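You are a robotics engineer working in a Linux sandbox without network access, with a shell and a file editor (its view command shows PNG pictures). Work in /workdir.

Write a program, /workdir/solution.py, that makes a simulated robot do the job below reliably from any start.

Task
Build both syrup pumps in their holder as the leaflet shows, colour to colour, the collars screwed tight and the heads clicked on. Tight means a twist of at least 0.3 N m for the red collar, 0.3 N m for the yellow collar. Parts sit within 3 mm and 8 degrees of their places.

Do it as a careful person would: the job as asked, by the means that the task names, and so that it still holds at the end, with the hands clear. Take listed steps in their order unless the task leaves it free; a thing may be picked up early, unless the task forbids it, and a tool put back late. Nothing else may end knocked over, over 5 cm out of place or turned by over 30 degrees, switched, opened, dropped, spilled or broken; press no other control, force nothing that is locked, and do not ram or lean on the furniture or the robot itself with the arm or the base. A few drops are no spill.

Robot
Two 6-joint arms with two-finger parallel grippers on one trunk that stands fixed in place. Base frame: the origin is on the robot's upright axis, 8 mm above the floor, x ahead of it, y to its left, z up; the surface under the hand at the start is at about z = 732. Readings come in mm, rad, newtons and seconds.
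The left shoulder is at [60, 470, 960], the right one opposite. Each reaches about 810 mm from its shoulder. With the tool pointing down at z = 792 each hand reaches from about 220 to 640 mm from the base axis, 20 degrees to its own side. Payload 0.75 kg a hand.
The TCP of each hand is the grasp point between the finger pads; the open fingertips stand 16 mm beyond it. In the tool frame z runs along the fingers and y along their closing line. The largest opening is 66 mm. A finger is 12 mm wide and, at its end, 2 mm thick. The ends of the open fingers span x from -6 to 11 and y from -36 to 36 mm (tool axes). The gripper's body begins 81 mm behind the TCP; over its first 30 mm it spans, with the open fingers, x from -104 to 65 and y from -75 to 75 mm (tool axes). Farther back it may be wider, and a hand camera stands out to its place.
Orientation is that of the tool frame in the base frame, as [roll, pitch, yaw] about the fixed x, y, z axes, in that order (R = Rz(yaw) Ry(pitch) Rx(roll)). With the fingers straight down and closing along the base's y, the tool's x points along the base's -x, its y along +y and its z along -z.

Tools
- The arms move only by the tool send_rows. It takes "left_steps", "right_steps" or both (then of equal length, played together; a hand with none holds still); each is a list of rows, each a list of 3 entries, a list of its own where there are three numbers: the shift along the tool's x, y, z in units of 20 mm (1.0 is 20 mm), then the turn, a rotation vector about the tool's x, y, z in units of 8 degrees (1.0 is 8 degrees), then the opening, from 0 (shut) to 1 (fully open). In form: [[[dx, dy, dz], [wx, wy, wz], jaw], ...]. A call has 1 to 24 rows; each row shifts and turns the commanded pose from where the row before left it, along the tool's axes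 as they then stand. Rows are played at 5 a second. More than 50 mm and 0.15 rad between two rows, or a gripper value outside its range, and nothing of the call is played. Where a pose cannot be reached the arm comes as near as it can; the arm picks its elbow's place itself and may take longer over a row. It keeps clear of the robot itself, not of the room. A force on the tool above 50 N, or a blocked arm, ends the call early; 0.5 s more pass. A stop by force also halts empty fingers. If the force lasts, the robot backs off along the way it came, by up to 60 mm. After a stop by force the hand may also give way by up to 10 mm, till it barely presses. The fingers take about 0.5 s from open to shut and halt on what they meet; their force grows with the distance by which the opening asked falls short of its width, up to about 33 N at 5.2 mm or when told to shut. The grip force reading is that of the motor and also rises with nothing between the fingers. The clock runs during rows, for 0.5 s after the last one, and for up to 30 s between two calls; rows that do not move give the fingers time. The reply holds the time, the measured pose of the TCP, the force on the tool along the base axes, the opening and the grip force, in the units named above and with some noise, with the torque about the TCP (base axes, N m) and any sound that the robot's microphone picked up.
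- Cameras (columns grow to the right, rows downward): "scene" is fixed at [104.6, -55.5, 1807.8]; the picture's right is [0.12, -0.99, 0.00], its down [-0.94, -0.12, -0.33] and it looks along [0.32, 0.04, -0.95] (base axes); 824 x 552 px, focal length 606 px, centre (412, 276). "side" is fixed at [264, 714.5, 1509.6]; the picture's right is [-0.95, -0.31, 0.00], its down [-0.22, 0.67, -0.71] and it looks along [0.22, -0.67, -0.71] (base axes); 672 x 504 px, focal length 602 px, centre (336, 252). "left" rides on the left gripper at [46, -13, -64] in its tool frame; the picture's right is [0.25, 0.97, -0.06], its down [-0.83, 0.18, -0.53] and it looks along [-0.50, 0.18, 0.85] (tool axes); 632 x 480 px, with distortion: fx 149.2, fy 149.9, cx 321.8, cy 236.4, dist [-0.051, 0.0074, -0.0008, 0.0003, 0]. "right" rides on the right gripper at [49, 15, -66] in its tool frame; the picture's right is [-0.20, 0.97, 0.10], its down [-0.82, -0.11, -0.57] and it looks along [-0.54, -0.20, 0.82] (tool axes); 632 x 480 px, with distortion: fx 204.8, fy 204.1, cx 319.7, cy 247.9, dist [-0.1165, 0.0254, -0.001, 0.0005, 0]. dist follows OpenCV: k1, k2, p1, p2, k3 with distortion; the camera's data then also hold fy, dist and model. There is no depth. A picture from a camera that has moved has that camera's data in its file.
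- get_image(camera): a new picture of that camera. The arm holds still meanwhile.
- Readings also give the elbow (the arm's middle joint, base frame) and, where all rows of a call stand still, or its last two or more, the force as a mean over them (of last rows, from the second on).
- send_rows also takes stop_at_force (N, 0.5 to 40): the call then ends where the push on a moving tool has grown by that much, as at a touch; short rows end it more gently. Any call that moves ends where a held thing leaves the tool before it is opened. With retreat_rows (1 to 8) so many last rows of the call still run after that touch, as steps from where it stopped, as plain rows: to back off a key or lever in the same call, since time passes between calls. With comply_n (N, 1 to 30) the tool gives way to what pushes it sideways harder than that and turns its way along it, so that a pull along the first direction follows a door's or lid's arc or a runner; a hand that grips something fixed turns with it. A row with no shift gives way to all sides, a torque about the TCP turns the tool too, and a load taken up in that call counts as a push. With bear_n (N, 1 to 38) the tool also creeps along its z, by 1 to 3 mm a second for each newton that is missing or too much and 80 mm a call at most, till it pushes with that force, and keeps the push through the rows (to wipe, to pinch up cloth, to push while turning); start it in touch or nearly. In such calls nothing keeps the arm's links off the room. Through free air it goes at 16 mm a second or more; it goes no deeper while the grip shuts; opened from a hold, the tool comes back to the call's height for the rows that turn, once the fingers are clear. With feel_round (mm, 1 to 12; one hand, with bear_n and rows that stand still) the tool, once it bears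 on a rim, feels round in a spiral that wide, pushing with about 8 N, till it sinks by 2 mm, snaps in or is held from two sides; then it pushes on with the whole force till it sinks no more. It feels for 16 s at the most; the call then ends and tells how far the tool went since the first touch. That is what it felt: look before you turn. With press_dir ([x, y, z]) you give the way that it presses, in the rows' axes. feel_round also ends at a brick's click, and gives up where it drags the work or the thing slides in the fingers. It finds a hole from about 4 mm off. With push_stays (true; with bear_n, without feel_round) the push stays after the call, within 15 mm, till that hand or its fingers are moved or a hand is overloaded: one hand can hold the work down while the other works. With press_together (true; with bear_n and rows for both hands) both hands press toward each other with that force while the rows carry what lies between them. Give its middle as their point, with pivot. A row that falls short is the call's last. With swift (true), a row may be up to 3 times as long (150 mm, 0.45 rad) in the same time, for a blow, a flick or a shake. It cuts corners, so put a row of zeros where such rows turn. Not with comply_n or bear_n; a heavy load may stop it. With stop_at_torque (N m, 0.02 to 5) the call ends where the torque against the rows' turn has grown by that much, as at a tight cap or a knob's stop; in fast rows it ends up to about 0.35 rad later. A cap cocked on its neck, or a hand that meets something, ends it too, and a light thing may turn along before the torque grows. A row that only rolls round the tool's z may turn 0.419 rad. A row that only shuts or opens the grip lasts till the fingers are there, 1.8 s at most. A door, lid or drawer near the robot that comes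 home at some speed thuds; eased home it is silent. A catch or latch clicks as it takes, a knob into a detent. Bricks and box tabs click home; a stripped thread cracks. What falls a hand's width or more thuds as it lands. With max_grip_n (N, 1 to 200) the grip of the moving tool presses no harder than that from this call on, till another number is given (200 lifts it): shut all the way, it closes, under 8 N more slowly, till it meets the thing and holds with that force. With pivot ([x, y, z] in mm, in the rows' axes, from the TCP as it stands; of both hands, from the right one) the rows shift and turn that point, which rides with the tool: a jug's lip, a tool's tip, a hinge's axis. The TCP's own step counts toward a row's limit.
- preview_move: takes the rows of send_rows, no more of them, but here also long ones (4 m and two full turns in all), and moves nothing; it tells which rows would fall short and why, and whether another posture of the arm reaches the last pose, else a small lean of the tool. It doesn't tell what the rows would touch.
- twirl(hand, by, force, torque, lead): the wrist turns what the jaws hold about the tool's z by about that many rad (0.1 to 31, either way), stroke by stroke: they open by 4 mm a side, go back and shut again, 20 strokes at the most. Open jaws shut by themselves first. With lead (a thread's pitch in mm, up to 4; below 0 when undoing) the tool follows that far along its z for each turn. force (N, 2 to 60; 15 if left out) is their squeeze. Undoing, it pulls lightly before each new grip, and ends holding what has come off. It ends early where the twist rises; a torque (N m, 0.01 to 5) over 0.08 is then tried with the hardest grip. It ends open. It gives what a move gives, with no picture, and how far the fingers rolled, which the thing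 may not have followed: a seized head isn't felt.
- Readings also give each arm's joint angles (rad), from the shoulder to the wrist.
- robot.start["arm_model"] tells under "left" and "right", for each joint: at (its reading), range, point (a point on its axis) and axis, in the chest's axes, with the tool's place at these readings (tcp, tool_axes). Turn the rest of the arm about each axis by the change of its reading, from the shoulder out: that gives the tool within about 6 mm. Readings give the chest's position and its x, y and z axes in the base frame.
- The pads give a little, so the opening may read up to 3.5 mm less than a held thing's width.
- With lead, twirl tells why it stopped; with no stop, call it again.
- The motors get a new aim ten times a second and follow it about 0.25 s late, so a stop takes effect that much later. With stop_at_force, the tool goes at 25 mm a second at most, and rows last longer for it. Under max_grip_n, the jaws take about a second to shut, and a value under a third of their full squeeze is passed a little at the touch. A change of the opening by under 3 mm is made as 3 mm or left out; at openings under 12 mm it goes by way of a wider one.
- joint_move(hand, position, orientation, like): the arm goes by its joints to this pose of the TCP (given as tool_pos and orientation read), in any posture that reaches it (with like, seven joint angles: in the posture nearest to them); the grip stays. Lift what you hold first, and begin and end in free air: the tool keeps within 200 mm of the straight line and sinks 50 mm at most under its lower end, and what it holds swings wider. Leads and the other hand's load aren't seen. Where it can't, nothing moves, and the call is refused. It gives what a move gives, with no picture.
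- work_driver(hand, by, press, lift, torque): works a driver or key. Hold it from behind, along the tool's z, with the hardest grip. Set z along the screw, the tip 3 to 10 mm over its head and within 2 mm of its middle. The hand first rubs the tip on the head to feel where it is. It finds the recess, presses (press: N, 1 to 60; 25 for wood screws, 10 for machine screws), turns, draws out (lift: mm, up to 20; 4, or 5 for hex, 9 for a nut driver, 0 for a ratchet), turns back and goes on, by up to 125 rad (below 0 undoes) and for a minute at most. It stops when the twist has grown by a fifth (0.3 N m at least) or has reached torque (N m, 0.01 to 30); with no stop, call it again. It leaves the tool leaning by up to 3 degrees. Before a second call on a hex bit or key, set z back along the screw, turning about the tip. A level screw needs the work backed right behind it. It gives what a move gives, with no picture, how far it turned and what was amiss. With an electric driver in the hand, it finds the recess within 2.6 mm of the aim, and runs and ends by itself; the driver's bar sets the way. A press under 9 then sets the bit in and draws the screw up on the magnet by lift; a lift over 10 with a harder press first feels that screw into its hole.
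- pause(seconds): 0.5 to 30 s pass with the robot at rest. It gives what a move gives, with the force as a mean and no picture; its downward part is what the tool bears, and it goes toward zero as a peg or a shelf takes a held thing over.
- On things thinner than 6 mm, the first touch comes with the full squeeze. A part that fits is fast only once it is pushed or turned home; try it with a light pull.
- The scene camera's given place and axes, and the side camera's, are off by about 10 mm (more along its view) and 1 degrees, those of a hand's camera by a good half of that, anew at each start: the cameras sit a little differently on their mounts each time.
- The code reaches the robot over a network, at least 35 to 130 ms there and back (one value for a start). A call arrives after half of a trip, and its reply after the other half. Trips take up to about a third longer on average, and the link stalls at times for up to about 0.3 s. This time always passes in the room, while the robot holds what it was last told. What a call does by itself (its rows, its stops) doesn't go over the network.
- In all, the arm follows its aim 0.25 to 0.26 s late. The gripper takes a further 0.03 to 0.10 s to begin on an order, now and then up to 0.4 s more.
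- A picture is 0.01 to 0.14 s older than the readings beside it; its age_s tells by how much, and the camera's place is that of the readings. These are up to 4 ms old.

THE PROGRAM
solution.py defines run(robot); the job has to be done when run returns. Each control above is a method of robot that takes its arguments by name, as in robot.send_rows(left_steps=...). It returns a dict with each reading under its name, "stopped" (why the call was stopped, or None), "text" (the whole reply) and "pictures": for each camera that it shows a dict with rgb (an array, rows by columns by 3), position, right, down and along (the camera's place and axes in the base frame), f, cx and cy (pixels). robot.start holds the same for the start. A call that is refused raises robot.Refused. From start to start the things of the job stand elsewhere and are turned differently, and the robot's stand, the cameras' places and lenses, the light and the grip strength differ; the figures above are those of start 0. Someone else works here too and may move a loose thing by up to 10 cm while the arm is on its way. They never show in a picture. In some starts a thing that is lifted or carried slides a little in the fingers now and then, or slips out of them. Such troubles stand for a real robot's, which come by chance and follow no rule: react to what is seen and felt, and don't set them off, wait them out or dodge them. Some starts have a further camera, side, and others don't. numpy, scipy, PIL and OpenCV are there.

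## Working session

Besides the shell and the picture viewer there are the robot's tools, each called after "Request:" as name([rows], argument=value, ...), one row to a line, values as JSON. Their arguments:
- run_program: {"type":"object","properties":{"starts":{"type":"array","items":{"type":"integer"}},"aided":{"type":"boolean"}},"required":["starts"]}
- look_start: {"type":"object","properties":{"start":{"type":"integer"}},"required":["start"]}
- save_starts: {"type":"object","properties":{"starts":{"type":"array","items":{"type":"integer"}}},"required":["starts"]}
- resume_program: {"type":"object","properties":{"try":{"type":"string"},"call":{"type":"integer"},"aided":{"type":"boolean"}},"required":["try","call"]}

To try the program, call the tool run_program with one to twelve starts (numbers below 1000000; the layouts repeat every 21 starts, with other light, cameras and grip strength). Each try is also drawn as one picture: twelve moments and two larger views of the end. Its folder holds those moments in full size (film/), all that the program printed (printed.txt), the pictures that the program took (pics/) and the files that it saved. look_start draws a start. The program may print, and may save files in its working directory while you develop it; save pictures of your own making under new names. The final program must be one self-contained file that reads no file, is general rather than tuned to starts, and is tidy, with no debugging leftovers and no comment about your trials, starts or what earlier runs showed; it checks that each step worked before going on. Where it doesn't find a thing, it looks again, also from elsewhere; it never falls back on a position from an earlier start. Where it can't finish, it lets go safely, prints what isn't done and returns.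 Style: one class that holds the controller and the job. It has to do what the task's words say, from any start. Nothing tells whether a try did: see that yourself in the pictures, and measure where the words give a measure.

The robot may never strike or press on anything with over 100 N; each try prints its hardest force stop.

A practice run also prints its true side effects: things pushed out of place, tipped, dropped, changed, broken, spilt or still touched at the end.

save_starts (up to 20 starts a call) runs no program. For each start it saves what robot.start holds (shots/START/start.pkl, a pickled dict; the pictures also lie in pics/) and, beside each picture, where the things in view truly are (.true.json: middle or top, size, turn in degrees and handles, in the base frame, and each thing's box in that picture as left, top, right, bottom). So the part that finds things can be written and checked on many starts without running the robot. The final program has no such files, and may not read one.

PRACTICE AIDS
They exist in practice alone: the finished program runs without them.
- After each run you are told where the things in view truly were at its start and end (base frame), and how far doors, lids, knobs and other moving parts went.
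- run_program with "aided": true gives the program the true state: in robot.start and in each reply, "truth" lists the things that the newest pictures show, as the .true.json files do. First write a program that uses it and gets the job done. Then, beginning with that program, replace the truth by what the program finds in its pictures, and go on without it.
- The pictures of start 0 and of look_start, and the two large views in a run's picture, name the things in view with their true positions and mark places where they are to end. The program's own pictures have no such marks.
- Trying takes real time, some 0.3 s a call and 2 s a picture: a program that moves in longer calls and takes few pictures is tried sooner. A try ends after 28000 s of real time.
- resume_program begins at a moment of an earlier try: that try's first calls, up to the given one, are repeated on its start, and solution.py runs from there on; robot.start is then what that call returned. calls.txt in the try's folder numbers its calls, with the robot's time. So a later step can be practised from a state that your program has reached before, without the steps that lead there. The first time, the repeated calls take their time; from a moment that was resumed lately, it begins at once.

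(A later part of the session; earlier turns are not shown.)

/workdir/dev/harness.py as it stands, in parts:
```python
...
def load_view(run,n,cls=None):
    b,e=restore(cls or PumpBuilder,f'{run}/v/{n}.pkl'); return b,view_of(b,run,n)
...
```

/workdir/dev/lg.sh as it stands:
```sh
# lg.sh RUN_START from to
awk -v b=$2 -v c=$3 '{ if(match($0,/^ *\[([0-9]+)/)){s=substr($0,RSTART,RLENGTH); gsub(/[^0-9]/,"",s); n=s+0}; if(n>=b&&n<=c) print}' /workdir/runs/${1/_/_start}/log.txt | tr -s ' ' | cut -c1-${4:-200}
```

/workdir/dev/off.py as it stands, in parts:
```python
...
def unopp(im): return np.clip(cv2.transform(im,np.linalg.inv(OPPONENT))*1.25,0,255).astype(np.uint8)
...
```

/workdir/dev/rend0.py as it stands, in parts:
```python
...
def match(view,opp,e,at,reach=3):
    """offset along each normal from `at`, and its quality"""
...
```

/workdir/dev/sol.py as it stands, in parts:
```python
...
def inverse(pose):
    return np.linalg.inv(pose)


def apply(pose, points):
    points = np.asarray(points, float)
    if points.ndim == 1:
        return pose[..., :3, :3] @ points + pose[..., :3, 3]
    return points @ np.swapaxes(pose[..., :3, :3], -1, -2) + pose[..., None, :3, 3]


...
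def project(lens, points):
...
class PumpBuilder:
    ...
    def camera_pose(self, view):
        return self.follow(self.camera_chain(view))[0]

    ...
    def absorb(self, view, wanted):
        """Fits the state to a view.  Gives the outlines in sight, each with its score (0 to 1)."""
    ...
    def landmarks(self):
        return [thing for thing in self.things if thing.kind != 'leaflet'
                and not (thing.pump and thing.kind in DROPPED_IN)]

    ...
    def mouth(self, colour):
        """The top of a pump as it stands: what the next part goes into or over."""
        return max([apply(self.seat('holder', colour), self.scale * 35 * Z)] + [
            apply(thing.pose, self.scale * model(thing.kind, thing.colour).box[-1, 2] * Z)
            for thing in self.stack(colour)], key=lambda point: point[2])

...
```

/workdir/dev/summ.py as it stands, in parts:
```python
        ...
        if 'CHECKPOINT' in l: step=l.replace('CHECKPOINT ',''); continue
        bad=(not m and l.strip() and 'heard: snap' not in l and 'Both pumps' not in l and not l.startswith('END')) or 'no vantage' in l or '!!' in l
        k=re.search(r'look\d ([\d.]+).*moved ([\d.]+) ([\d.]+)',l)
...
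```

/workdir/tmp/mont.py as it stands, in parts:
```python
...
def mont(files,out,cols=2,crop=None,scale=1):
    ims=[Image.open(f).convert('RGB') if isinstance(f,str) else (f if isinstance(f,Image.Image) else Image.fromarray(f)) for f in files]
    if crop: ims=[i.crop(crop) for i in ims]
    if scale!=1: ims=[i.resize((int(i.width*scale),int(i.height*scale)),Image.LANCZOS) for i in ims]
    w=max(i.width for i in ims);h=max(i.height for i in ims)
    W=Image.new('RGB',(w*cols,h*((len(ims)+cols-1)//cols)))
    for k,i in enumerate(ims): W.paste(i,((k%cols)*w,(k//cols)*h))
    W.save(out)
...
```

```bash
cd /workdir; sed -i "s|    l=re.sub(' +',' ',l)|    l=re.sub(r'\\\\[[0-9., ]{24,}\\\\] (?=[a-z]+ at)','[..] ',re.sub(' +',' ',l))|; s|or k and not step and 'MISSING' in l|or k and step=='' and 'MISSING' in l|; s|'heard: snap' not in l and|'heard: snap' not in l and 'Both pumps' not in l and|" dev/summ.py; python dev/summ.py 036 20 | cut -c1-200
```

```text
===== 036_start61 [795 1174s] END cpu 119 MB 466

===== 036_start62 [744 1118s] END cpu 113 MB 456
-- [231 402s] spring red 1
   [255 441s] look2 0.61 [0.38, 0.39, 0.61] spring at [557.8 62. 107.2] ax [-1.6 -0.8] ERR [-11.3 6.2 6.2] moved 5.1 1.7
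===== 036_start63 [975 1388s] END cpu 152 MB 419
-- [611 913s] collar yellow 1
   [754 1109s]  [755] right hand out of reach, approached as far as the arm can: row 1 (row 1: the arm can't take that pose from this posture; short by 0.0 mm and 0.07 rad)
-- [854 1237s] head yellow 2
   [900 1298s] yellow head: the head did not go in; trying again
===== 036_start64 [783 1113s] END cpu 112 MB 424

===== 036_start65 [783 1178s] END cpu 123 MB 462

===== 036_start66 [824 1166s] END cpu 133 MB 444
```

```bash
cd /workdir && export OPENBLAS_NUM_THREADS=1; cat > tmp/pk.py <<'E'
import sys,glob; sys.path[:0]=['/workdir/dev','/workdir/tmp']
from harness import *
def peeks():
    for run in sorted(glob.glob('/workdir/runs/036*')):
        for l in open(run+'/log.txt'):
            m=re.match(r'\[(\d+) \d+s\] PEEK (\w+) (\w+) (\w+)',l)
            if m:
                b,v=load_view(run,int(m[1])); b.absorb(v,b.landmarks()); yield run,b,v,m[2],m[3],m[4]
if __name__=='__main__':
    ims=[]
    for run,b,v,k,c,ok in peeks():
        C=b.camera_pose(v); p=apply(inverse(C),b.mouth(c)); u=project(v.lens,p); h=int(15*v.lens.focal[0]/p[2])
        im=cv2.getRectSubPix(unopp(v.images[0]),(2*h,2*h),tuple(map(float,u))); ims.append(cv2.resize(im,(180,180),interpolation=cv2.INTER_CUBIC))
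        if ok!='True' or norm((C[:3,3]-b.mouth(c))[:2])>4: print(run,k,c,ok,C[:3,3]-b.mouth(c))
    mont(ims,'/workdir/tmp/a.png',6)
E
python tmp/pk.py; bash dev/lg.sh 036_63 820 975 200 | sed -E 's/\[[0-9., ]{30,}\]/[..]/' | grep -v plan
```

```text
[822 1184s] look2 0.67 [0.67] head at [520.4 34.5 140. ] ax [-2.5 -1.4] yaw -5 ERR [ 0.6 -8.4 1.2] tyaw -96.0 moved 1.0 1.0
[822 1184s] CHECKPOINT head yellow 1
[826 1199s] look1 0.90 [0.9] head at [574.6 321.4 0.1] ax [ 0.2 -0.1] yaw 177 ERR [ 5.8 -8.7 0.6] tyaw 87.0 moved 0.1 0.1
[828 1201s] look1 0.87 [0.87] head at [574.4 321.4 0.1] ax [ 0.2 -0.1] yaw 178 ERR [ 6. -8.9 0.6] tyaw 87.0 moved 0.2 0.1
[833 1206s] settle [-1.6 1.1 -1.6] -> [ 0.9 -0.6 0.1] 3
[834 1207s] grip 27.5 32.9
[836 1209s] look1 0.60 [0.6, 0.6, 0.61] head at [575.9 320.6 27.3] ax [1.2 0.8] yaw 180 ERR [ 6.3 -9.7 0.6] tyaw 87.0 moved 0.6 2.6
[842 1226s] look2 0.81 [0.81] head at [358.8 0.5 36.1] ax [-0.5 0.3] yaw 78 ERR [ 0.1 -6.3 0.4] tyaw -13.0 moved 0.3 1.8
[845 1229s] look2 0.75 [0.75] head at [358.3 1.9 9.2] ax [0. 0.] yaw 79 ERR [ 0.2 -6.6 0.3] tyaw -11.0 moved 0.2 0.6
[850 1234s] lower 6.3/2N 1.6/2N 1.6/1N 1.2/10N xy [ 0.7 -0.9]
[854 1237s] look2 0.83 [0.83] head at [361.3 -1.8 -0. ] ax [ 0. -0.] yaw 79 ERR [ 0.2 -5.9 0.6] tyaw -11.0 moved 0.5 0.6
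[854 1237s] CHECKPOINT head yellow 2
[859 1252s] look1 0.82 [0.82] head at [361.2 -1.8 0. ] ax [ 0. -0.] yaw 79 ERR [ 0.3 -5.9 0.5] tyaw -11.0 moved 0.1 0.0
[861 1254s] look1 0.75 [0.75] head at [361.2 -1.9 0.1] ax [ 0. -0.] yaw 79 ERR [ 0.3 -5.8 0.5] tyaw -11.0 moved 0.1 0.1
[867 1260s] settle [2.5 3.5 4.5] -> [0.3 1.3 0.4] 4
[868 1261s] grip 27.9 33.1
[870 1262s] look1 0.77 [0.77] head at [359.4 -2.4 21. ] ax [ 0.7 -0.4] yaw 79 ERR [ 1. -6.2 0.6] tyaw -11.0 moved 0.7 0.8
[875 1274s] look2 0.76 [0.76] head at [509.8 -67.6 175.5] ax [-0.6 1. ] yaw -3 ERR [-1.1 -8.2 0.2] tyaw -94.0 moved 0.3 0.5
[879 1278s] look2 0.74 [0.74] head at [513.8 -73.6 153.3] ax [-1.2 0.8] yaw -3 ERR [-1. -8.2 0.5] tyaw -94.0 moved 0.1 0.1
[893 1289s] settle [ 2.5 -2.2 -1.9] -> [ 0.3 0.4 -0.3] 14
[898 1298s] lower 6.9/-1N 5.3/11N 5.4/0N 5.5/4N 5.5/3N xy [-0. 0.5]
[900 1298s] look2 0.74 [0.74] head at [512. -70. 151.1] ax [-1.5 -1.5] yaw -5 ERR [-0.2 -8. 0.7] tyaw -96.0 moved 0.1 0.3
yellow head: the head did not go in; trying again
[901 1300s] CHECKPOINT head yellow 3
[906 1315s] look2 0.70 [0.7] head at [357.2 -10.6 29.5] ax [-1.3 -0.1] yaw 42 ERR [ 0.2 -6.4 0.2] tyaw -49.0 moved 0.2 0.8
[909 1317s] look2 0.59 [0.59, 0.58, 0.58] head at [358.9 -5.9 11.9] ax [-0.8 0.5] yaw 42 ERR [ 0.3 -6.1 0.7] tyaw -48.0 moved 0.1 0.1
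[912 1320s] lower 1.0/3N 0.9/3N xy [1.2 0.1]
[916 1323s] look2 0.86 [0.86] head at [361.3 -0.3 0.1] ax [-0. -0.] yaw 42 ERR [ 0.8 -5.6 0.4] tyaw -48.0 moved 0.5 2.1
[916 1323s] CHECKPOINT head yellow 4
[920 1336s] look1 0.94 [0.94] head at [361.6 0. 0.1] ax [-0. -0.] yaw 42 ERR [ 0.5 -5.9 0.5] tyaw -48.0 moved 0.4 0.0
[922 1338s] look1 0.90 [0.9] head at [361.6 0.1 0.1] ax [-0. -0.1] yaw 42 ERR [ 0.4 -6. 0.4] tyaw -48.0 moved 0.1 0.1
[928 1344s] settle [2.2 4.7 3.4] -> [0.7 0.5 0.6] 4
[929 1345s] grip 27.9 32.5
[931 1346s] look1 0.71 [0.71] head at [360.7 0.6 25.8] ax [ 0.1 -0.2] yaw 42 ERR [ 0.3 -6.4 -0.2] tyaw -49.0 moved 0.2 0.7
[935 1356s] look2 0.81 [0.81] head at [509.2 -69. 176.8] ax [-1.2 1.1] yaw -3 ERR [-1.4 -7.8 0. ] tyaw -94.0 moved 0.1 0.3
[939 1359s] look2 0.75 [0.75] head at [510.6 -73.1 148.5] ax [-1.3 0.9] yaw -3 ERR [-0.8 -7.7 0.4] tyaw -94.0 moved 0.1 0.1
[952 1370s] settle [-0.3 -0.9 -6.7] -> [-0.2 0.4 -1.2] 13
[957 1377s] lower 4.9/-1N 4.8/2N 1.8/8N 3.5/-3N 0.4/7N xy [ 1.4 -0. ]
[959 1377s] look2 0.75 [0.75] head at [512.6 -72. 146.6] ax [-0.7 -0.6] yaw -5 ERR [-0.9 -8. 0.1] tyaw -96.0 moved 0.0 0.1
 [968] heard: snap
[968 1384s] press 0.0/6N -0.1/8N -0.5/10N -1.0/13N -1.5/19N -1.5/17N -1.9/19N -1.9/21N -6.0/21N
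[971 1385s] look2 0.75 [0.75] head at [511.8 -71.4 140.2] ax [-0.9 -0.5] yaw -5 ERR [-1.1 -7.7 0.6] tyaw -96.0 moved 0.2 0.3
[975 1388s] look2 0.76 [0.76] head at [511.5 -71.8 140.3] ax [-1. -1.1] yaw -5 ERR [-0.8 -7.2 0.5] tyaw -96.0 moved 0.5 0.6
Both pumps are built.
END cpu 152 MB 419
```

View /workdir/tmp/a.png

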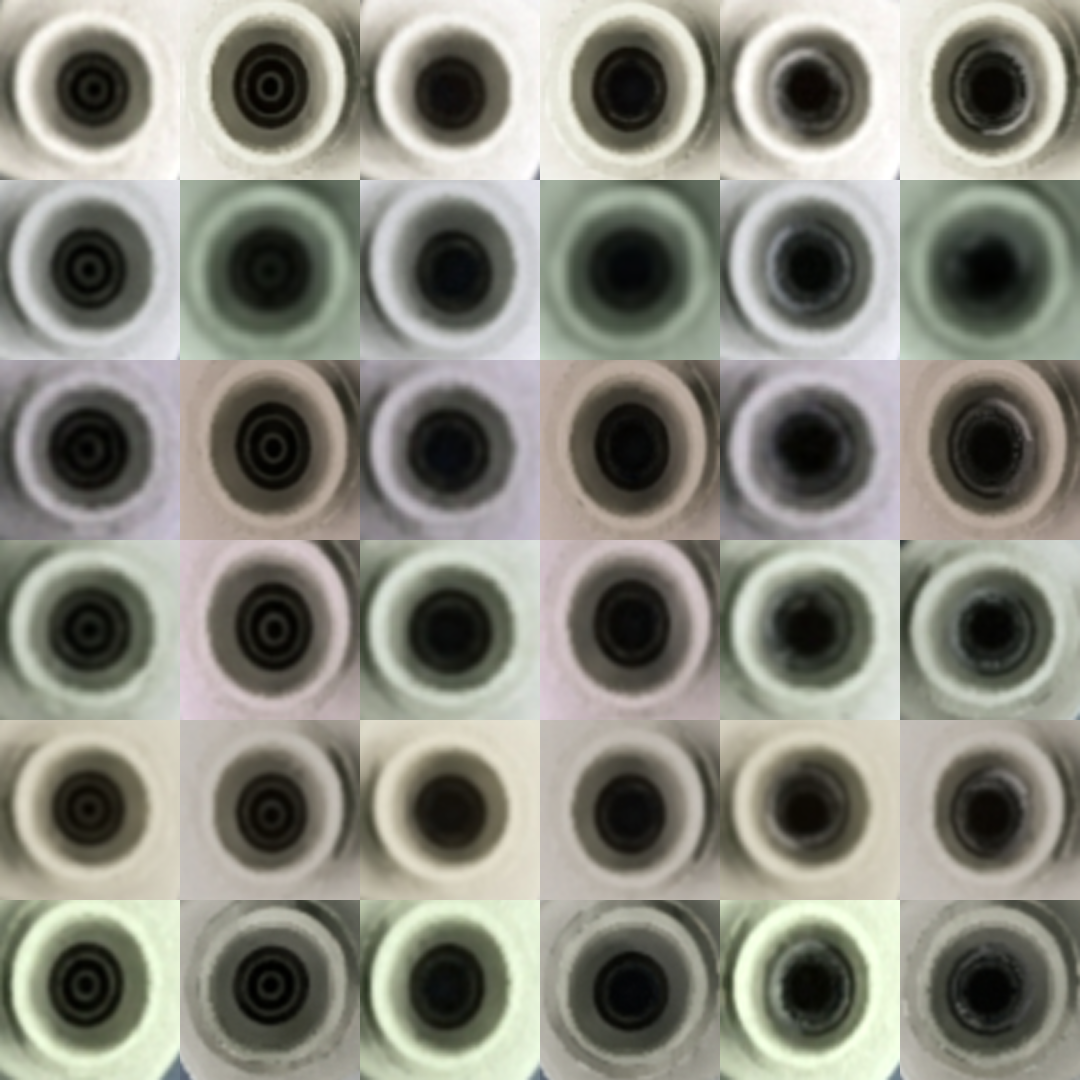

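```bash
cd /workdir; ls; wc -l src/*; cat src/70_job*
```

```text
dev
pics
runs
shots
solution.py
src
start0
tmp
   183 src/10_geometry.py
   126 src/20_shapes.py
   320 src/30_vision.py
    91 src/35_tables.py
   307 src/40_estimate.py
   248 src/45_find.py
   214 src/50_motion.py
   156 src/55_look.py
   255 src/60_handle.py
   240 src/70_job.py
  2140 total

    # ------------------------------------------------------------ the steps of the job

    def check_seated(self, thing, arm, rise=0):
        """Sees that a part which was let go is in its seat, or at most rise above it."""
        self.loosen([thing], 1, 0.02)
        if self.look(thing, self.other(arm), arm) < SEEN:
            self.forget(thing)
            raise RuntimeError(f'the {thing.kind} is not in its pump')
        if not self.is_seated(thing, thing.pump, rise):
            thing.pump = None
            raise RuntimeError(f'the {thing.kind} sits askew')

    def is_seated(self, thing, colour, rise=0):
        error = untwist(inverse(self.seat(thing.kind, colour)) @ thing.pose)[:3]
        return norm(error[:2]) < 7 and -4 < error[2] < rise + 3 and thing.pose[2, 2] > 0.99

    def count_in(self, thing, colour):
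        self.missing.remove(thing)
        self.things.append(thing)
        self.put(thing, self.seat(thing.kind, colour), 0, 0)
        thing.pump = colour

    def check_dropped_in(self, thing, arm):
        """A part that fell down the barrel is out of sight; it must not turn up beside it."""
        colour = thing.pump
        self.forget(thing)
        self.search([self.snap(camera) for camera in self.lenses], [thing], 0.5)
        if thing in self.things:
            raise RuntimeError(f'the {thing.kind} fell beside its barrel')
        self.count_in(thing, colour)
        self.check_seated(self.fitted('barrel', colour), arm)

    def twist_on(self, arm, thing):
        """The torque, in N m, with which a thing resists turning clockwise about its axis."""
        lever = (self.tool(arm) - self.pose_of(thing))[:3, 3] / 1000
        return arm.torque[2] + np.cross(lever, arm.force)[2]

    def swing(self, arm, tool, start, end):
        """Turns a tool pose about the upright through its pads, from one angle to another."""
        centre = shift(apply(tool, PAD))
        angles = np.linspace(start, end, int(abs(end - start) / 0.1) + 3)[1:]
        self.play(arm, [self.joints_for(arm, pose)
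                        for pose in centre @ turn(2, angles) @ inverse(centre) @ tool])

    def plan_strokes(self, thing, grip):
        """The arm, first tool pose and angle of the best clockwise stroke on a fitted part."""
        tools = self.grasps(thing, grip, thing.pose)
        merits = self.grasp_merits(thing, grip, thing.pose, self.relief(self.stack(thing.pump)))
        merits[:, abs(TILTS[:, 0]) > 0.8] = -np.inf
        worst = np.minimum.accumulate([np.roll(merits, k, -1) for k in range(13)])[1:]
        worst += 3 * np.log(np.arange(1, 13))[:, None, None, None]
        steps, arm, *grasp = np.unravel_index(worst.argmax(), worst.shape)
        return list(self.arms.values())[arm], tools[tuple(grasp)], HEADINGS[steps + 1]

    def stroke(self, arm, collar, tool, span, twists):
        """Turns the collar until it is tight, by span at most.  Gives the angle that it went."""
        angle = 0
        while angle < span and not self.is_tight(twists):
            rising = len(twists) > 4 and twists[-1] > np.median(twists) + 0.15
            step = min(np.radians(3 if rising else 11), span - angle + 1e-6)
            self.swing(arm, tool, -angle, -angle - step)
            angle += step
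            twists.append(self.twist_on(arm, collar))
        return angle

    def is_tight(self, twists):
        """Well over the twist asked for, or over it for a while, as when the pads slip."""
        gains = np.array(twists[-4:]) - np.median(twists or 0)
        return len(twists) > 4 and (gains[-1] > 1.7 * TIGHT or np.sum(gains > TIGHT) >= 3)

    def tighten(self, collar):
        upright = shift(collar.pose[:3, 3]) @ turn(2, yaw_of(collar.pose))
        self.put(collar, upright, 0.7, 0.01)
        grip = GRIPS['collar'][0]
        arm, tool, span = self.plan_strokes(collar, grip)
        offset, twists, total = shift(-upright[:3, 3]) @ tool, [], 0
        self.approach(arm, collar, grip, tool)
        while True:
            tool = shift(collar.pose[:3, 3] - 1.5 * Z) @ offset
            self.set_jaws(arm, 0, max_grip_n=PARTS['collar'].force)
            angle = self.stroke(arm, collar, tool, span, twists)
            total += angle
            self.set_jaws(arm, self.opening_for(grip))
            self.shake_up(collar.pump)
            if self.is_tight(twists) or total > 22:
                break
            self.swing(arm, tool, -angle, 0)
            self.loosen([collar], (0.5, 0.5, 1), 0)
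            self.look(collar, arm)
            self.sink(arm, shift(collar.pose[:3, 3]) @ offset)
        self.lift(arm, HOVER + 10)
        self.check_seated(collar, arm)
        if not self.is_tight(twists):
            collar.pump = None
            raise RuntimeError('the collar does not get tight')

    def press(self, arm):
        """Pushes the held head straight down, harder step by step, until it clicks."""
        line = self.tool(arm, arm.aim)
        for _ in range(24):
            rates = jacobian(arm.joints, PAD)
            on_line = self.joints_for(arm, shift((self.tool(arm) - line)[2, 3] * Z) @ line)
            arm.trim = (arm.trim + 0.6 * (on_line - arm.joints) - 1.5 * rates[2] / STIFFNESS
                        - inverse(rates)[:, 2])
            self.play(arm, [arm.aim])
            if self.clicked or arm.force[2] > 42:
                break

    def aim_spout(self, head, arm):
        """Turns the held head, which sits on its plunger, until its spout points the right way."""
        for _ in range(3):
            self.loosen([head], 0.5, (0.01, 0.01, 0.1))
            self.look(head, self.other(arm), arm)
            error = wrap(yaw_of(self.all_of('holder')[0].pose) - yaw_of(self.pose_of(head)))
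            if abs(error) < np.radians(2.5):
                break
            self.swing(arm, self.tool(arm, arm.aim), 0, np.clip(error, -0.3, 0.3))

    def mount(self, arm, colour):
        """Puts the held part into its pump, fastens it and checks the result."""
        thing = arm.held
        self.insert(arm, colour)
        if thing.kind == 'head':
            relaxed = arm.trim
            if not self.clicked:
                self.press(arm)
            arm.trim = relaxed
            self.glide(arm, shift(-self.scale * PARTS['head'].drop * Z) @ self.tool(arm, arm.aim))
            if not self.clicked:
                raise RuntimeError('the head did not click')
            self.aim_spout(thing, arm)
        self.release(arm, HOVER + 10 if thing.kind == 'collar' else 40)
        thing.pump = colour
        if thing.kind == 'barrel':                           # it slides down the rest of the way
            self.put(thing, self.seat('barrel', colour), 1, 0.01)
        if thing.kind in DROPPED_IN:
            self.check_dropped_in(thing, arm)
        else:
            self.check_seated(thing, arm, 8 * (thing.kind == 'collar'))
        if thing.kind == 'collar':
            self.tighten(thing)

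    def loose_parts(self):
        return [thing for thing in self.things if thing.kind in PARTS and not thing.pump]

    def ease(self, thing, ignore=(), planned=()):
        return np.max(self.picks(thing, thing.pose, self.relief([thing, *ignore], planned)))

    def in_the_way(self):
        """A part that stands in a pocket of the holder, or that the pumps would shut in."""
        pumps = [Record(slot=None, kind=kind, colour=colour, pose=self.seat(kind, colour), arm=None)
                 for kind in ('bottle', 'collar', 'head') for colour in COLOURS]
        for thing in self.loose_parts():
            cloud = apply(thing.pose, self.scale * skin(thing.kind, thing.colour))
            gap = min(abs(apply(inverse(self.seat('holder', colour)), cloud)[:, :2]).max(1).min()
                      for colour in COLOURS)
            later = self.ease(thing, self.loose_parts(), pumps)
            if thing.kind != 'bottle' and (gap < 36 * self.scale or later < AWKWARD
                                           and later < self.ease(thing, self.loose_parts()) - 1):
                return thing
        return None

    def first_to_move(self, thing):
        """The thing itself, or a part next to it that leaves the hand no room."""
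        if self.ease(thing) > AWKWARD:
            return thing
        return max([thing] + self.loose_parts(),
                   key=lambda one: self.ease(thing, [one]) + STOPOVER_COST * (one is thing))

    def choose(self, kind, colour):
        """The loose part for a pump; of two alike, the one that leaves the better for the other."""
        loose = [one for one in self.all_of(kind) if not one.pump and one.colour in (None, colour)]
        if not loose:
            raise LookupError(f'a {kind} is not to be found')
        if len(loose) < 2:
            return loose[0]
        colours = sorted(COLOURS, key=lambda one: one != colour)
        return max(loose, loose[::-1], key=lambda pair: sum(
            max(self.plan(*move).merit, -99) for move in zip(pair, colours)))[0]

    def advance(self, kind, colour):
        """Makes the next move toward fitting a part."""
        for thing in self.doubted():
            self.forget(thing)
        for thing in list(self.missing):
            if thing in self.missing and thing.sought < 1 + (thing.kind == kind):
                self.look_for(thing)
        thing = self.first_to_move(self.in_the_way() or self.choose(kind, colour))
        move = self.plan(thing, thing.colour or colour,
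                         thing.kind == kind and thing.colour in (None, colour))
        if move.merit == -np.inf:
            self.forget(thing)
            raise RuntimeError(f'no hand can take the {thing.kind} as it lies')
        self.pick(move.arm, thing, move.grip, move.tool)
        if move.stopover is None:
            self.mount(move.arm, colour)
        else:
            self.set_down(move.arm, move.stopover)

    def steps(self):
        """What is left to fit, in the leaflet's order."""
        return [step for step in itertools.product(ORDER, COLOURS) if not self.fitted(*step)]

    def attempt(self, kind, colour, number):
        """One try at a step.  A part that is still held after two setbacks is gripped anew."""
        held = next((thing for thing in self.things if thing.arm), None)
        try:
            if not held:
                self.advance(kind, colour)
            elif number % 3 and held.arm.grip is GRIPS[kind][0] and held.colour in (None, colour):
                self.mount(held.arm, colour)
            else:
                self.put_away(held.arm)
        except RuntimeError as setback:
            print(f'{colour} {kind}: {setback}; trying again')
            with suppress(RuntimeError):
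                self.recover()

    def build(self):
        tries = Counter()
        try:
            self.survey()
            while self.steps():
                step = self.steps()[0]
                tries[step] += 1
                if tries[step] > 14 or self.knocks > 3:
                    raise LookupError('too many setbacks')
                self.attempt(*step, tries[step])
            print('Both pumps are built.')
        except (LookupError, RuntimeError, self.robot.Refused) as trouble:
            print(f'Stopped: {trouble}. Not done:',
                  ', '.join(f'{colour} {kind}' for kind, colour in self.steps()))
        for finish in (self.recover, self.empty_hands, self.withdraw):
            with suppress(RuntimeError, self.robot.Refused):
                finish()


def run(robot):
    PumpBuilder(robot).build()
```

```bash
cd /workdir; cat src/55_look*; cat dev/harness.py; cat tmp/pk.py
```

```text
    # ------------------------------------------------------------ looking round

    def survey(self):
        """Calibrates both arms on the bold things, and finds everything on the table."""
        for arm in self.arms.values():
            self.take_command(arm)
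        self.withdraw()
        views = [self.snap('scene')]
        self.map_table(views)
        self.search(views, [one for one in self.missing if one.colour or one.kind == 'rack'], 0.55)
        for arm in self.arms.values():
            for x, y, z, heading, tilt in SURVEY:
                with suppress(RuntimeError):
                    self.travel(arm, shift(x, y * arm.side, z)
                                @ attitude(np.radians(heading * arm.side), np.radians(tilt)))
                views.append(self.snap(arm.hand))
            self.rest(arm)
            self.calibrate(views[-len(SURVEY):])
        for thing in list(self.things):
            self.forget(thing)
        self.map_table(views)
        self.search(views, list(self.missing))
        if not self.all_of('holder'):
            views += self.sweep(TABLE_SPOTS)
            self.search(views, list(self.missing))
        if not self.all_of('holder'):
            raise LookupError('the holder is not to be seen')
        self.read_labels(views)

    def read_labels(self, views):
        """Sees which pocket of the holder bears which colour."""
        holder = self.all_of('holder')[0]
        labels = apply(holder.pose, self.scale * np.array(
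            [[(-29.7, side * y, z) for y in range(28, 73, 4) for z in (11, 18, 26)]
             for side in (1, -1)]))
        hues = np.hstack([self.hues_at(view, labels) % EXPLAINED for view in views])
        holder.colour = max(COLOURS, key=lambda one: (hues == HUES.index(one)).sum(1) @ (1, -1))

    def vantage(self, arm, point, distances, slopes, liking=0, keep_off=None):
        """Takes a hand's camera to look at a point, if it can.

        The earlier distances and slopes of the line of sight are preferred; liking rates the
        headings.
        """
        mount = self.mounts[arm.hand].pose
        hands = turn(1, np.radians(np.arange(-8, 45, 10))) @ shift(-mount[:3, 3])
        hands = hands[project(self.lenses[arm.hand], (hands @ mount)[:, 2, :3])[:, 1] > 80]
        tools = np.array([shift(point) @ attitude(HEADINGS, np.radians(slope))
                          @ shift(PAD - distance * Z) @ hands[:, None]
                          for distance in distances for slope in slopes])
        ranks = np.indices(tools.shape[:3])
        merits = self.merits(arm, shift(-15 * Z) @ tools, 66, self.relief(), 15)
        merits += liking + 3 * (1 + tools[..., 2, 2]) - 0.25 * ranks[0] - 0.3 * ranks[1]
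        for k in np.argsort(-merits.ravel())[:np.sum(merits > -9)]:
            tool = tools.reshape(-1, 4, 4)[k]
            if (keep_off is None or self.gap_to_other(arm, tool, keep_off) > 55
                    and self.route(arm, tool) is not None):
                self.travel(arm, tool)
                return True
        return False

    def watch(self, arm, point, tools):
        """Brings the other hand to look on from the side while this one moves through poses."""
        heading = np.arctan2(*(tools[0][1::-1, 2] - tools[0][1::-1, 0]))
        ahead = 0.85 * (arm.held.kind == 'ball')             # from the side, a finger would hide it
        self.vantage(self.other(arm), point, (150, 190, 240, 300, 400), (60, 50, 38),
                     -2.5 * (abs(np.cos(HEADINGS - heading)) - ahead) ** 2, np.array(tools))

    def sweep(self, spots):
        """Fresh views of these spots on the table, from changing sides."""
        self.withdraw()
        views = [self.snap('scene')]
        for arm in self.arms.values():
            for k, spot in enumerate(spot for spot in spots if (spot[1] > 0) == (arm.side > 0)):
                if self.vantage(arm, np.r_[spot, 0], (270, 340), (15, 30, 45),
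                                2 * np.cos(HEADINGS - 2.4 * k)):
                    views.append(self.snap(arm.hand))
                    self.absorb(views[-1], self.landmarks())
            self.rest(arm)
        return views

    def look_for(self, thing):
        """Looks for a missing thing: round where it was last, then anew on the whole table."""
        last, views = thing.pose[:2, 3], []
        thing.sought += 1
        if last.any():
            views += self.sweep(last + 70 * turn(2, HEADINGS[::7])[:, :2, 0])
            self.search(views, list(self.missing))
        for spots in (TABLE_SPOTS, TABLE_SPOTS[::-1] + 60):
            if thing in self.missing:
                views += self.sweep(spots + 30 * (1 - thing.sought))
                for one in self.loose_parts() + self.all_of('rack'):
                    self.forget(one)
                self.search(views, list(self.missing))
        kind, colour = self.steps()[0]
        if (thing in self.missing and thing.kind == kind and kind in DROPPED_IN
                and norm(last - self.mouth(colour)[:2]) < 20):
            self.count_in(thing, colour)                     # it slipped out over its barrel

    def doubted(self):
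        """Loose things that the cameras have failed to show where they were."""
        return [thing for thing in self.loose_parts() + self.all_of('rack') if thing.doubt > 1]

    def look(self, thing, *arms, slides=()):
        """Updates the state from these hands' cameras; tells how well they show the thing.

        The thing is given more and more slack, but a looser fit has to be clearly the better one.
        """
        views = [self.snap(arm.hand) for arm in arms]
        for view in views:
            view.shaded = thing if thing.arm or thing.pump else None
            for outline in self.absorb(view, [one for one in self.landmarks() if one is not thing]):
                if outline.length > 30:
                    gone = outline.score < SEEN and self.likeness(view, outline) < 0.25
                    outline.thing.doubt = outline.thing.doubt + 1 if gone else 0
        start, before, fits = self.remember(), thing.pose, []

        def fit(pose, slack):
            self.recall(start)
            thing.pose = pose
            self.slacken(thing, slack)
            score = self.confirm(thing, views)
            fits.append(Record(score=score, pose=thing.pose, state=self.remember(),
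                               rank=max(score, SEEN) - 0.13 * np.sqrt(slack)))
            return score > 0.65 and norm((thing.pose - pose)[:3] * (20, 20, 20, 1)) < 1 + slack

        if not any(fit(before, slack) for slack in (0.4, 1.5, 4)) and slides:
            for slide in slides:
                fit(slide @ before, 4)
            for _ in range(2):
                fit(max(fits, key=lambda one: one.score).pose, 4)
        best = max(fits, key=lambda one: one.rank)
        self.recall(best.state)
        return best.score

    def slacken(self, thing, slack):
        """Lets a thing have moved by about slack, in the ways that are open to it."""
        self.loosen([thing], 0, (0, 0, 0.05 * slack * (PARTS[thing.kind].period > 10)),
                    self.pose_of(thing))
        if thing.arm:
            self.loosen([thing], slack * np.array([1, 0.3, 1]),
                        slack * np.array([0.008, 0.04, 0.008]), self.tool(thing.arm) @ shift(PAD))
        elif abs(thing.pose[2, 2]) < 0.9:
            self.loosen([thing], slack * np.array([1, 1, 0.5]), 0.02 * slack)
        else:
            self.loosen([thing], slack * np.array([1, 1, 1 if thing.pump else 0.1]),
                        slack * np.array([0.005, 0.005, 0.02]))

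    def check_held(self, arm):
        """Sees from both hands how the held thing sits in the fingers."""
        if not self.grips(arm):
            raise RuntimeError(f'the {arm.held.kind} is not between the fingers')
        slides = () if arm.held.kind in DROPPED_IN else SLIDES
        if self.look(arm.held, self.other(arm), arm, slides=slides) < SEEN:
            raise RuntimeError(f'the {arm.held.kind} has shifted in the fingers')
"""dev wrapper: logging, checkpoints, truth"""
import os; os.environ['OPENBLAS_NUM_THREADS']='1'
import sys,pickle,time,re,json,traceback; sys.path[:0]=['/workdir/dev','/workdir/tmp']
from off import *
cv2.setNumThreads(1)
class Proxy:
    def __init__(s,r,n=0): s.r=r; s.n=n; s.start=r.start; s.Refused=r.Refused; s.truth=r.start.get('truth') or []; s.rgb=None; s.known=[]
    def __getattr__(s,name):
        f=getattr(s.r,name)
        def g(**kw):
            s.n+=1; out=f(**kw)
            if name=='get_image': s.truth=out.get('truth') or []; s.rgb=out['pictures'][kw['camera']]['rgb']; s.known=s.truth+s.known[:150]
            else:
                if out.get('stopped'): print(f'  [{s.n}] STOP',out['stopped'])
                ex=[l for l in out['text'].split('\n') if not re.match(r'(left|right)(_| joints allow)|time_s|chest|stops so far|stopped in',l) and l.strip()]
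                ex=[l for l in ex if not re.match(r'\d+ rows? (was |were )?played\.?$|Done\.?$',l)]
                if ex and s.verbose: print(f'  [{s.n}]',' | '.join(ex)[:400])
            return out
        return g
    verbose=True
def dump(b,path,**extra):
    d={k:v for k,v in b.__dict__.items() if k not in('robot','lenses','reply','views')}
    pickle.dump((d,{k:Record(**{a:x for a,x in vars(l).items() if a!='rays'}) for k,l in b.lenses.items()},extra),open(path,'wb'))
class Lax(pickle.Unpickler):
    def find_class(s,m,n): return type('Old',(),{'__new__':lambda c,*a:0}) if n=='Part' else super().find_class(m,n)
def load(p): return Lax(open(p,'rb')).load()
def restore(cls,path,robot=None):
    d,L,extra=load(path); b=cls.__new__(cls); b.__dict__.update(d); b.robot=robot; b.views=[]
    b.lenses={k:make_lens(dict(rgb=np.zeros((l.size[1],l.size[0])),dist=l.dist,f=l.focal[0],fy=l.focal[1],cx=l.centre[0]+.5,cy=l.centre[1]+.5)) for k,l in L.items()}
    for t in b.things+b.missing: vars(t).setdefault('doubt',0); vars(t).setdefault('sought',0)
    vars(b).setdefault('knocks',0); vars(b).setdefault('mishaps',[])
    return b,extra
class Dev(PumpBuilder):
    def checkpoint(s,tag=''):
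        dump(s,f'ck_{s.robot.n}.pkl'); s.say('CHECKPOINT',tag)
    def snap(s,camera):
        v=super().snap(camera); v.n=s.robot.n; os.makedirs('v',exist_ok=True)
        cv2.imwrite(f'v/{v.n}.jpg',s.robot.rgb[...,::-1],[cv2.IMWRITE_JPEG_QUALITY,97,cv2.IMWRITE_JPEG_SAMPLING_FACTOR,cv2.IMWRITE_JPEG_SAMPLING_FACTOR_444])
        dump(s,f'v/{v.n}.pkl',camera=camera,joints=v.joints,widths=v.widths); return v
    def centre(s,t):
        m=model(t.kind,t.colour); return apply(s.pose_of(t),m.middle*s.scale)-s.stand.pose[:3,3]
    def err(s,t):
        c=s.centre(t); T=[x for x in s.robot.truth if t.kind in x['name']]
        return (min(T,key=lambda x:norm(x['centre']-c)),c) if T else (None,c)
    def tr(s,t):
        x,c=s.err(t); P=s.pose_of(t)
        out=f"{t.kind} at {P[:3,3].round(1)} ax {np.degrees(np.arcsin(P[:2,2])).round(1)}"+(f' yaw {np.degrees(yaw_of(P)):.0f}' if t.kind in('head','bottle') else '')
        return out+(f" ERR {(x['centre']-c).round(1)}"+(f" tyaw {x['yaw']}" if t.kind in('head','bottle') else '') if x else '')
    def say(s,*a): print(f'[{s.robot.n} {s.reply["time_s"]:.0f}s]',*a)
    def look(s,t,*arms,**k):
        s.tries=[]; before=t.pose; r=super().look(t,*arms,**k); d=untwist(inverse(before)@t.pose)
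        s.say(f'  look{len(arms)} {r:.2f}',np.round(s.tries,2).tolist(),s.tr(t),f'moved {norm(d[:3]):.1f} {np.degrees(norm(d[3:])):.1f}'); return r
    tries=[]
    def confirm(s,*a):
        r=super().confirm(*a); s.tries.append(r); return r
    def find(s,t,V,nd):
        s.tries=[]; r=super().find(t,V,nd)
        if len(V)>1: s.robot.truth=list(s.robot.known); s.say(f'find {r:.2f}',s.tr(t) if r else t.kind+' MISSING')
        return r
    def plan(s,t,c,direct=True):
        t0=time.time(); r=super().plan(t,c,direct); s.say('plan',t.kind,c,f'{r.merit:.1f}',r.arm.hand,f'tilt {np.degrees(np.arccos(-r.tool[2,2])):.0f} g{r.grip.level}',None if r.stopover is None else untwist(r.stopover),f'{time.time()-t0:.1f}s'); return r
    def set_jaws(s,a,o,**k):
        super().set_jaws(a,o,**k)
        if o==0: s.say('  grip',a.width,s.reply[a.hand+'_grasp_force'])
    def settle(s,a,T,point=PAD,**k):
        n=s.robot.n; e0=apply(s.tool(a),point)-apply(T,point); super().settle(a,T,point,**k); s.say('  settle',e0.round(1),'->',(apply(s.tool(a),point)-apply(T,point)).round(1),s.robot.n-n)
    trace=None
    def play(s,a,path,*x,**k):
        try: super().play(a,path,*x,**k)
        finally:
            if s.trace is not None: s.trace.append((s.tool(a)[2,3],a.force[2]))
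    def lower(s,a,end,*x,**k):
        s.trace=[]; r=super().lower(a,end,*x,**k); s.say('  lower',*[f'{z-end[2,3]:.1f}/{f:.0f}N' for z,f in s.trace],'xy',(s.tool(a)-end)[:2,3].round(1)); s.trace=None; return r
    def press(s,a,*x):
        s.trace=[]; z0=s.tool(a)[2,3]; r=super().press(a,*x); s.say('  press',*[f'{z-z0:.1f}/{f:.0f}N' for z,f in s.trace]); s.trace=None; return r
    def stroke(s,a,c,T,span,tw):
        n=len(tw); r=super().stroke(a,c,T,span,tw); s.say('  stroke',a.hand,f'{np.degrees(r):.0f}',*[int(100*x) for x in tw[n:]],'w',a.width,'off',(s.tool(a)-s.tool(a,a.aim))[:3,3].round(1)); return r
    def vantage(s,a,*x):
        r=super().vantage(a,*x)
        if not r: s.say('  no vantage',a.hand)
        return r
    def mount(s,a,c):
        k=a.held.kind; super().mount(a,c)
        if k in('barrel','ball','spring'):
            r=s.vantage(a,s.mouth(c),(100,130),(0,)); s.snap(a.hand); s.say('PEEK',k,c,r)
    resumed=False
    def survey(s):
        if not s.resumed: super().survey(); s.say('scale',round(s.scale,3),s.all_of('holder')[0].colour)
    def attempt(s,k,c,n):
        s.checkpoint(f'{k} {c} {n}'); super().attempt(k,c,n)
    def look_for(s,t):
        s.say('!! look_for',t.kind,t.pose[:3,3].round()); super().look_for(t)
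def main(robot,cls=Dev):
    import resource
    out=sys.stdout; sys.stdout=open('log.txt','w',buffering=1); st=os.getcwd().split('start')[-1]
    try:
        if robot.start['time_s']>1:
            path=json.load(open('/workdir/dev/resume.json'))[st]; b,_=restore(cls,path,Proxy(robot,int(path.split('_')[-1][:-4]))); b.resumed=True; b.take_readings(robot.start)
        else: b=cls(Proxy(robot))
        b.build()
    except Exception: traceback.print_exc(file=sys.stdout)
    u=resource.getrusage(0); print('END cpu',round(u.ru_utime),'MB',u.ru_maxrss//1000); sys.stdout=out
def load_view(run,n,cls=None):
    b,e=restore(cls or PumpBuilder,f'{run}/v/{n}.pkl'); return b,view_of(b,run,n)
def view_of(b,run,n):
    e=load(f'{run}/v/{n}.pkl')[2]; rgb=np.ascontiguousarray(cv2.imread(f'{run}/v/{n}.jpg')[...,::-1]); v=Record(lens=b.lenses[e['camera']],rgb=rgb,n=n,shaded=None,**e)
    v.image,v.table=develop(rgb,v.lens,b.camera_pose(v)); v.hues=classify(v.image,v.table); v.images=(v.image,tint(v.image)); return v
import sys,glob; sys.path[:0]=['/workdir/dev','/workdir/tmp']
from harness import *
def peeks():
    for run in sorted(glob.glob('/workdir/runs/036*')):
        for l in open(run+'/log.txt'):
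            m=re.match(r'\[(\d+) \d+s\] PEEK (\w+) (\w+) (\w+)',l)
            if m:
                b,v=load_view(run,int(m[1])); b.absorb(v,b.landmarks()); yield run,b,v,m[2],m[3],m[4]
if __name__=='__main__':
    ims=[]
    for run,b,v,k,c,ok in peeks():
        C=b.camera_pose(v); p=apply(inverse(C),b.mouth(c)); u=project(v.lens,p); h=int(15*v.lens.focal[0]/p[2])
        im=cv2.getRectSubPix(unopp(v.images[0]),(2*h,2*h),tuple(map(float,u))); ims.append(cv2.resize(im,(180,180),interpolation=cv2.INTER_CUBIC))
        if ok!='True' or norm((C[:3,3]-b.mouth(c))[:2])>4: print(run,k,c,ok,C[:3,3]-b.mouth(c))
    mont(ims,'/workdir/tmp/a.png',6)
```

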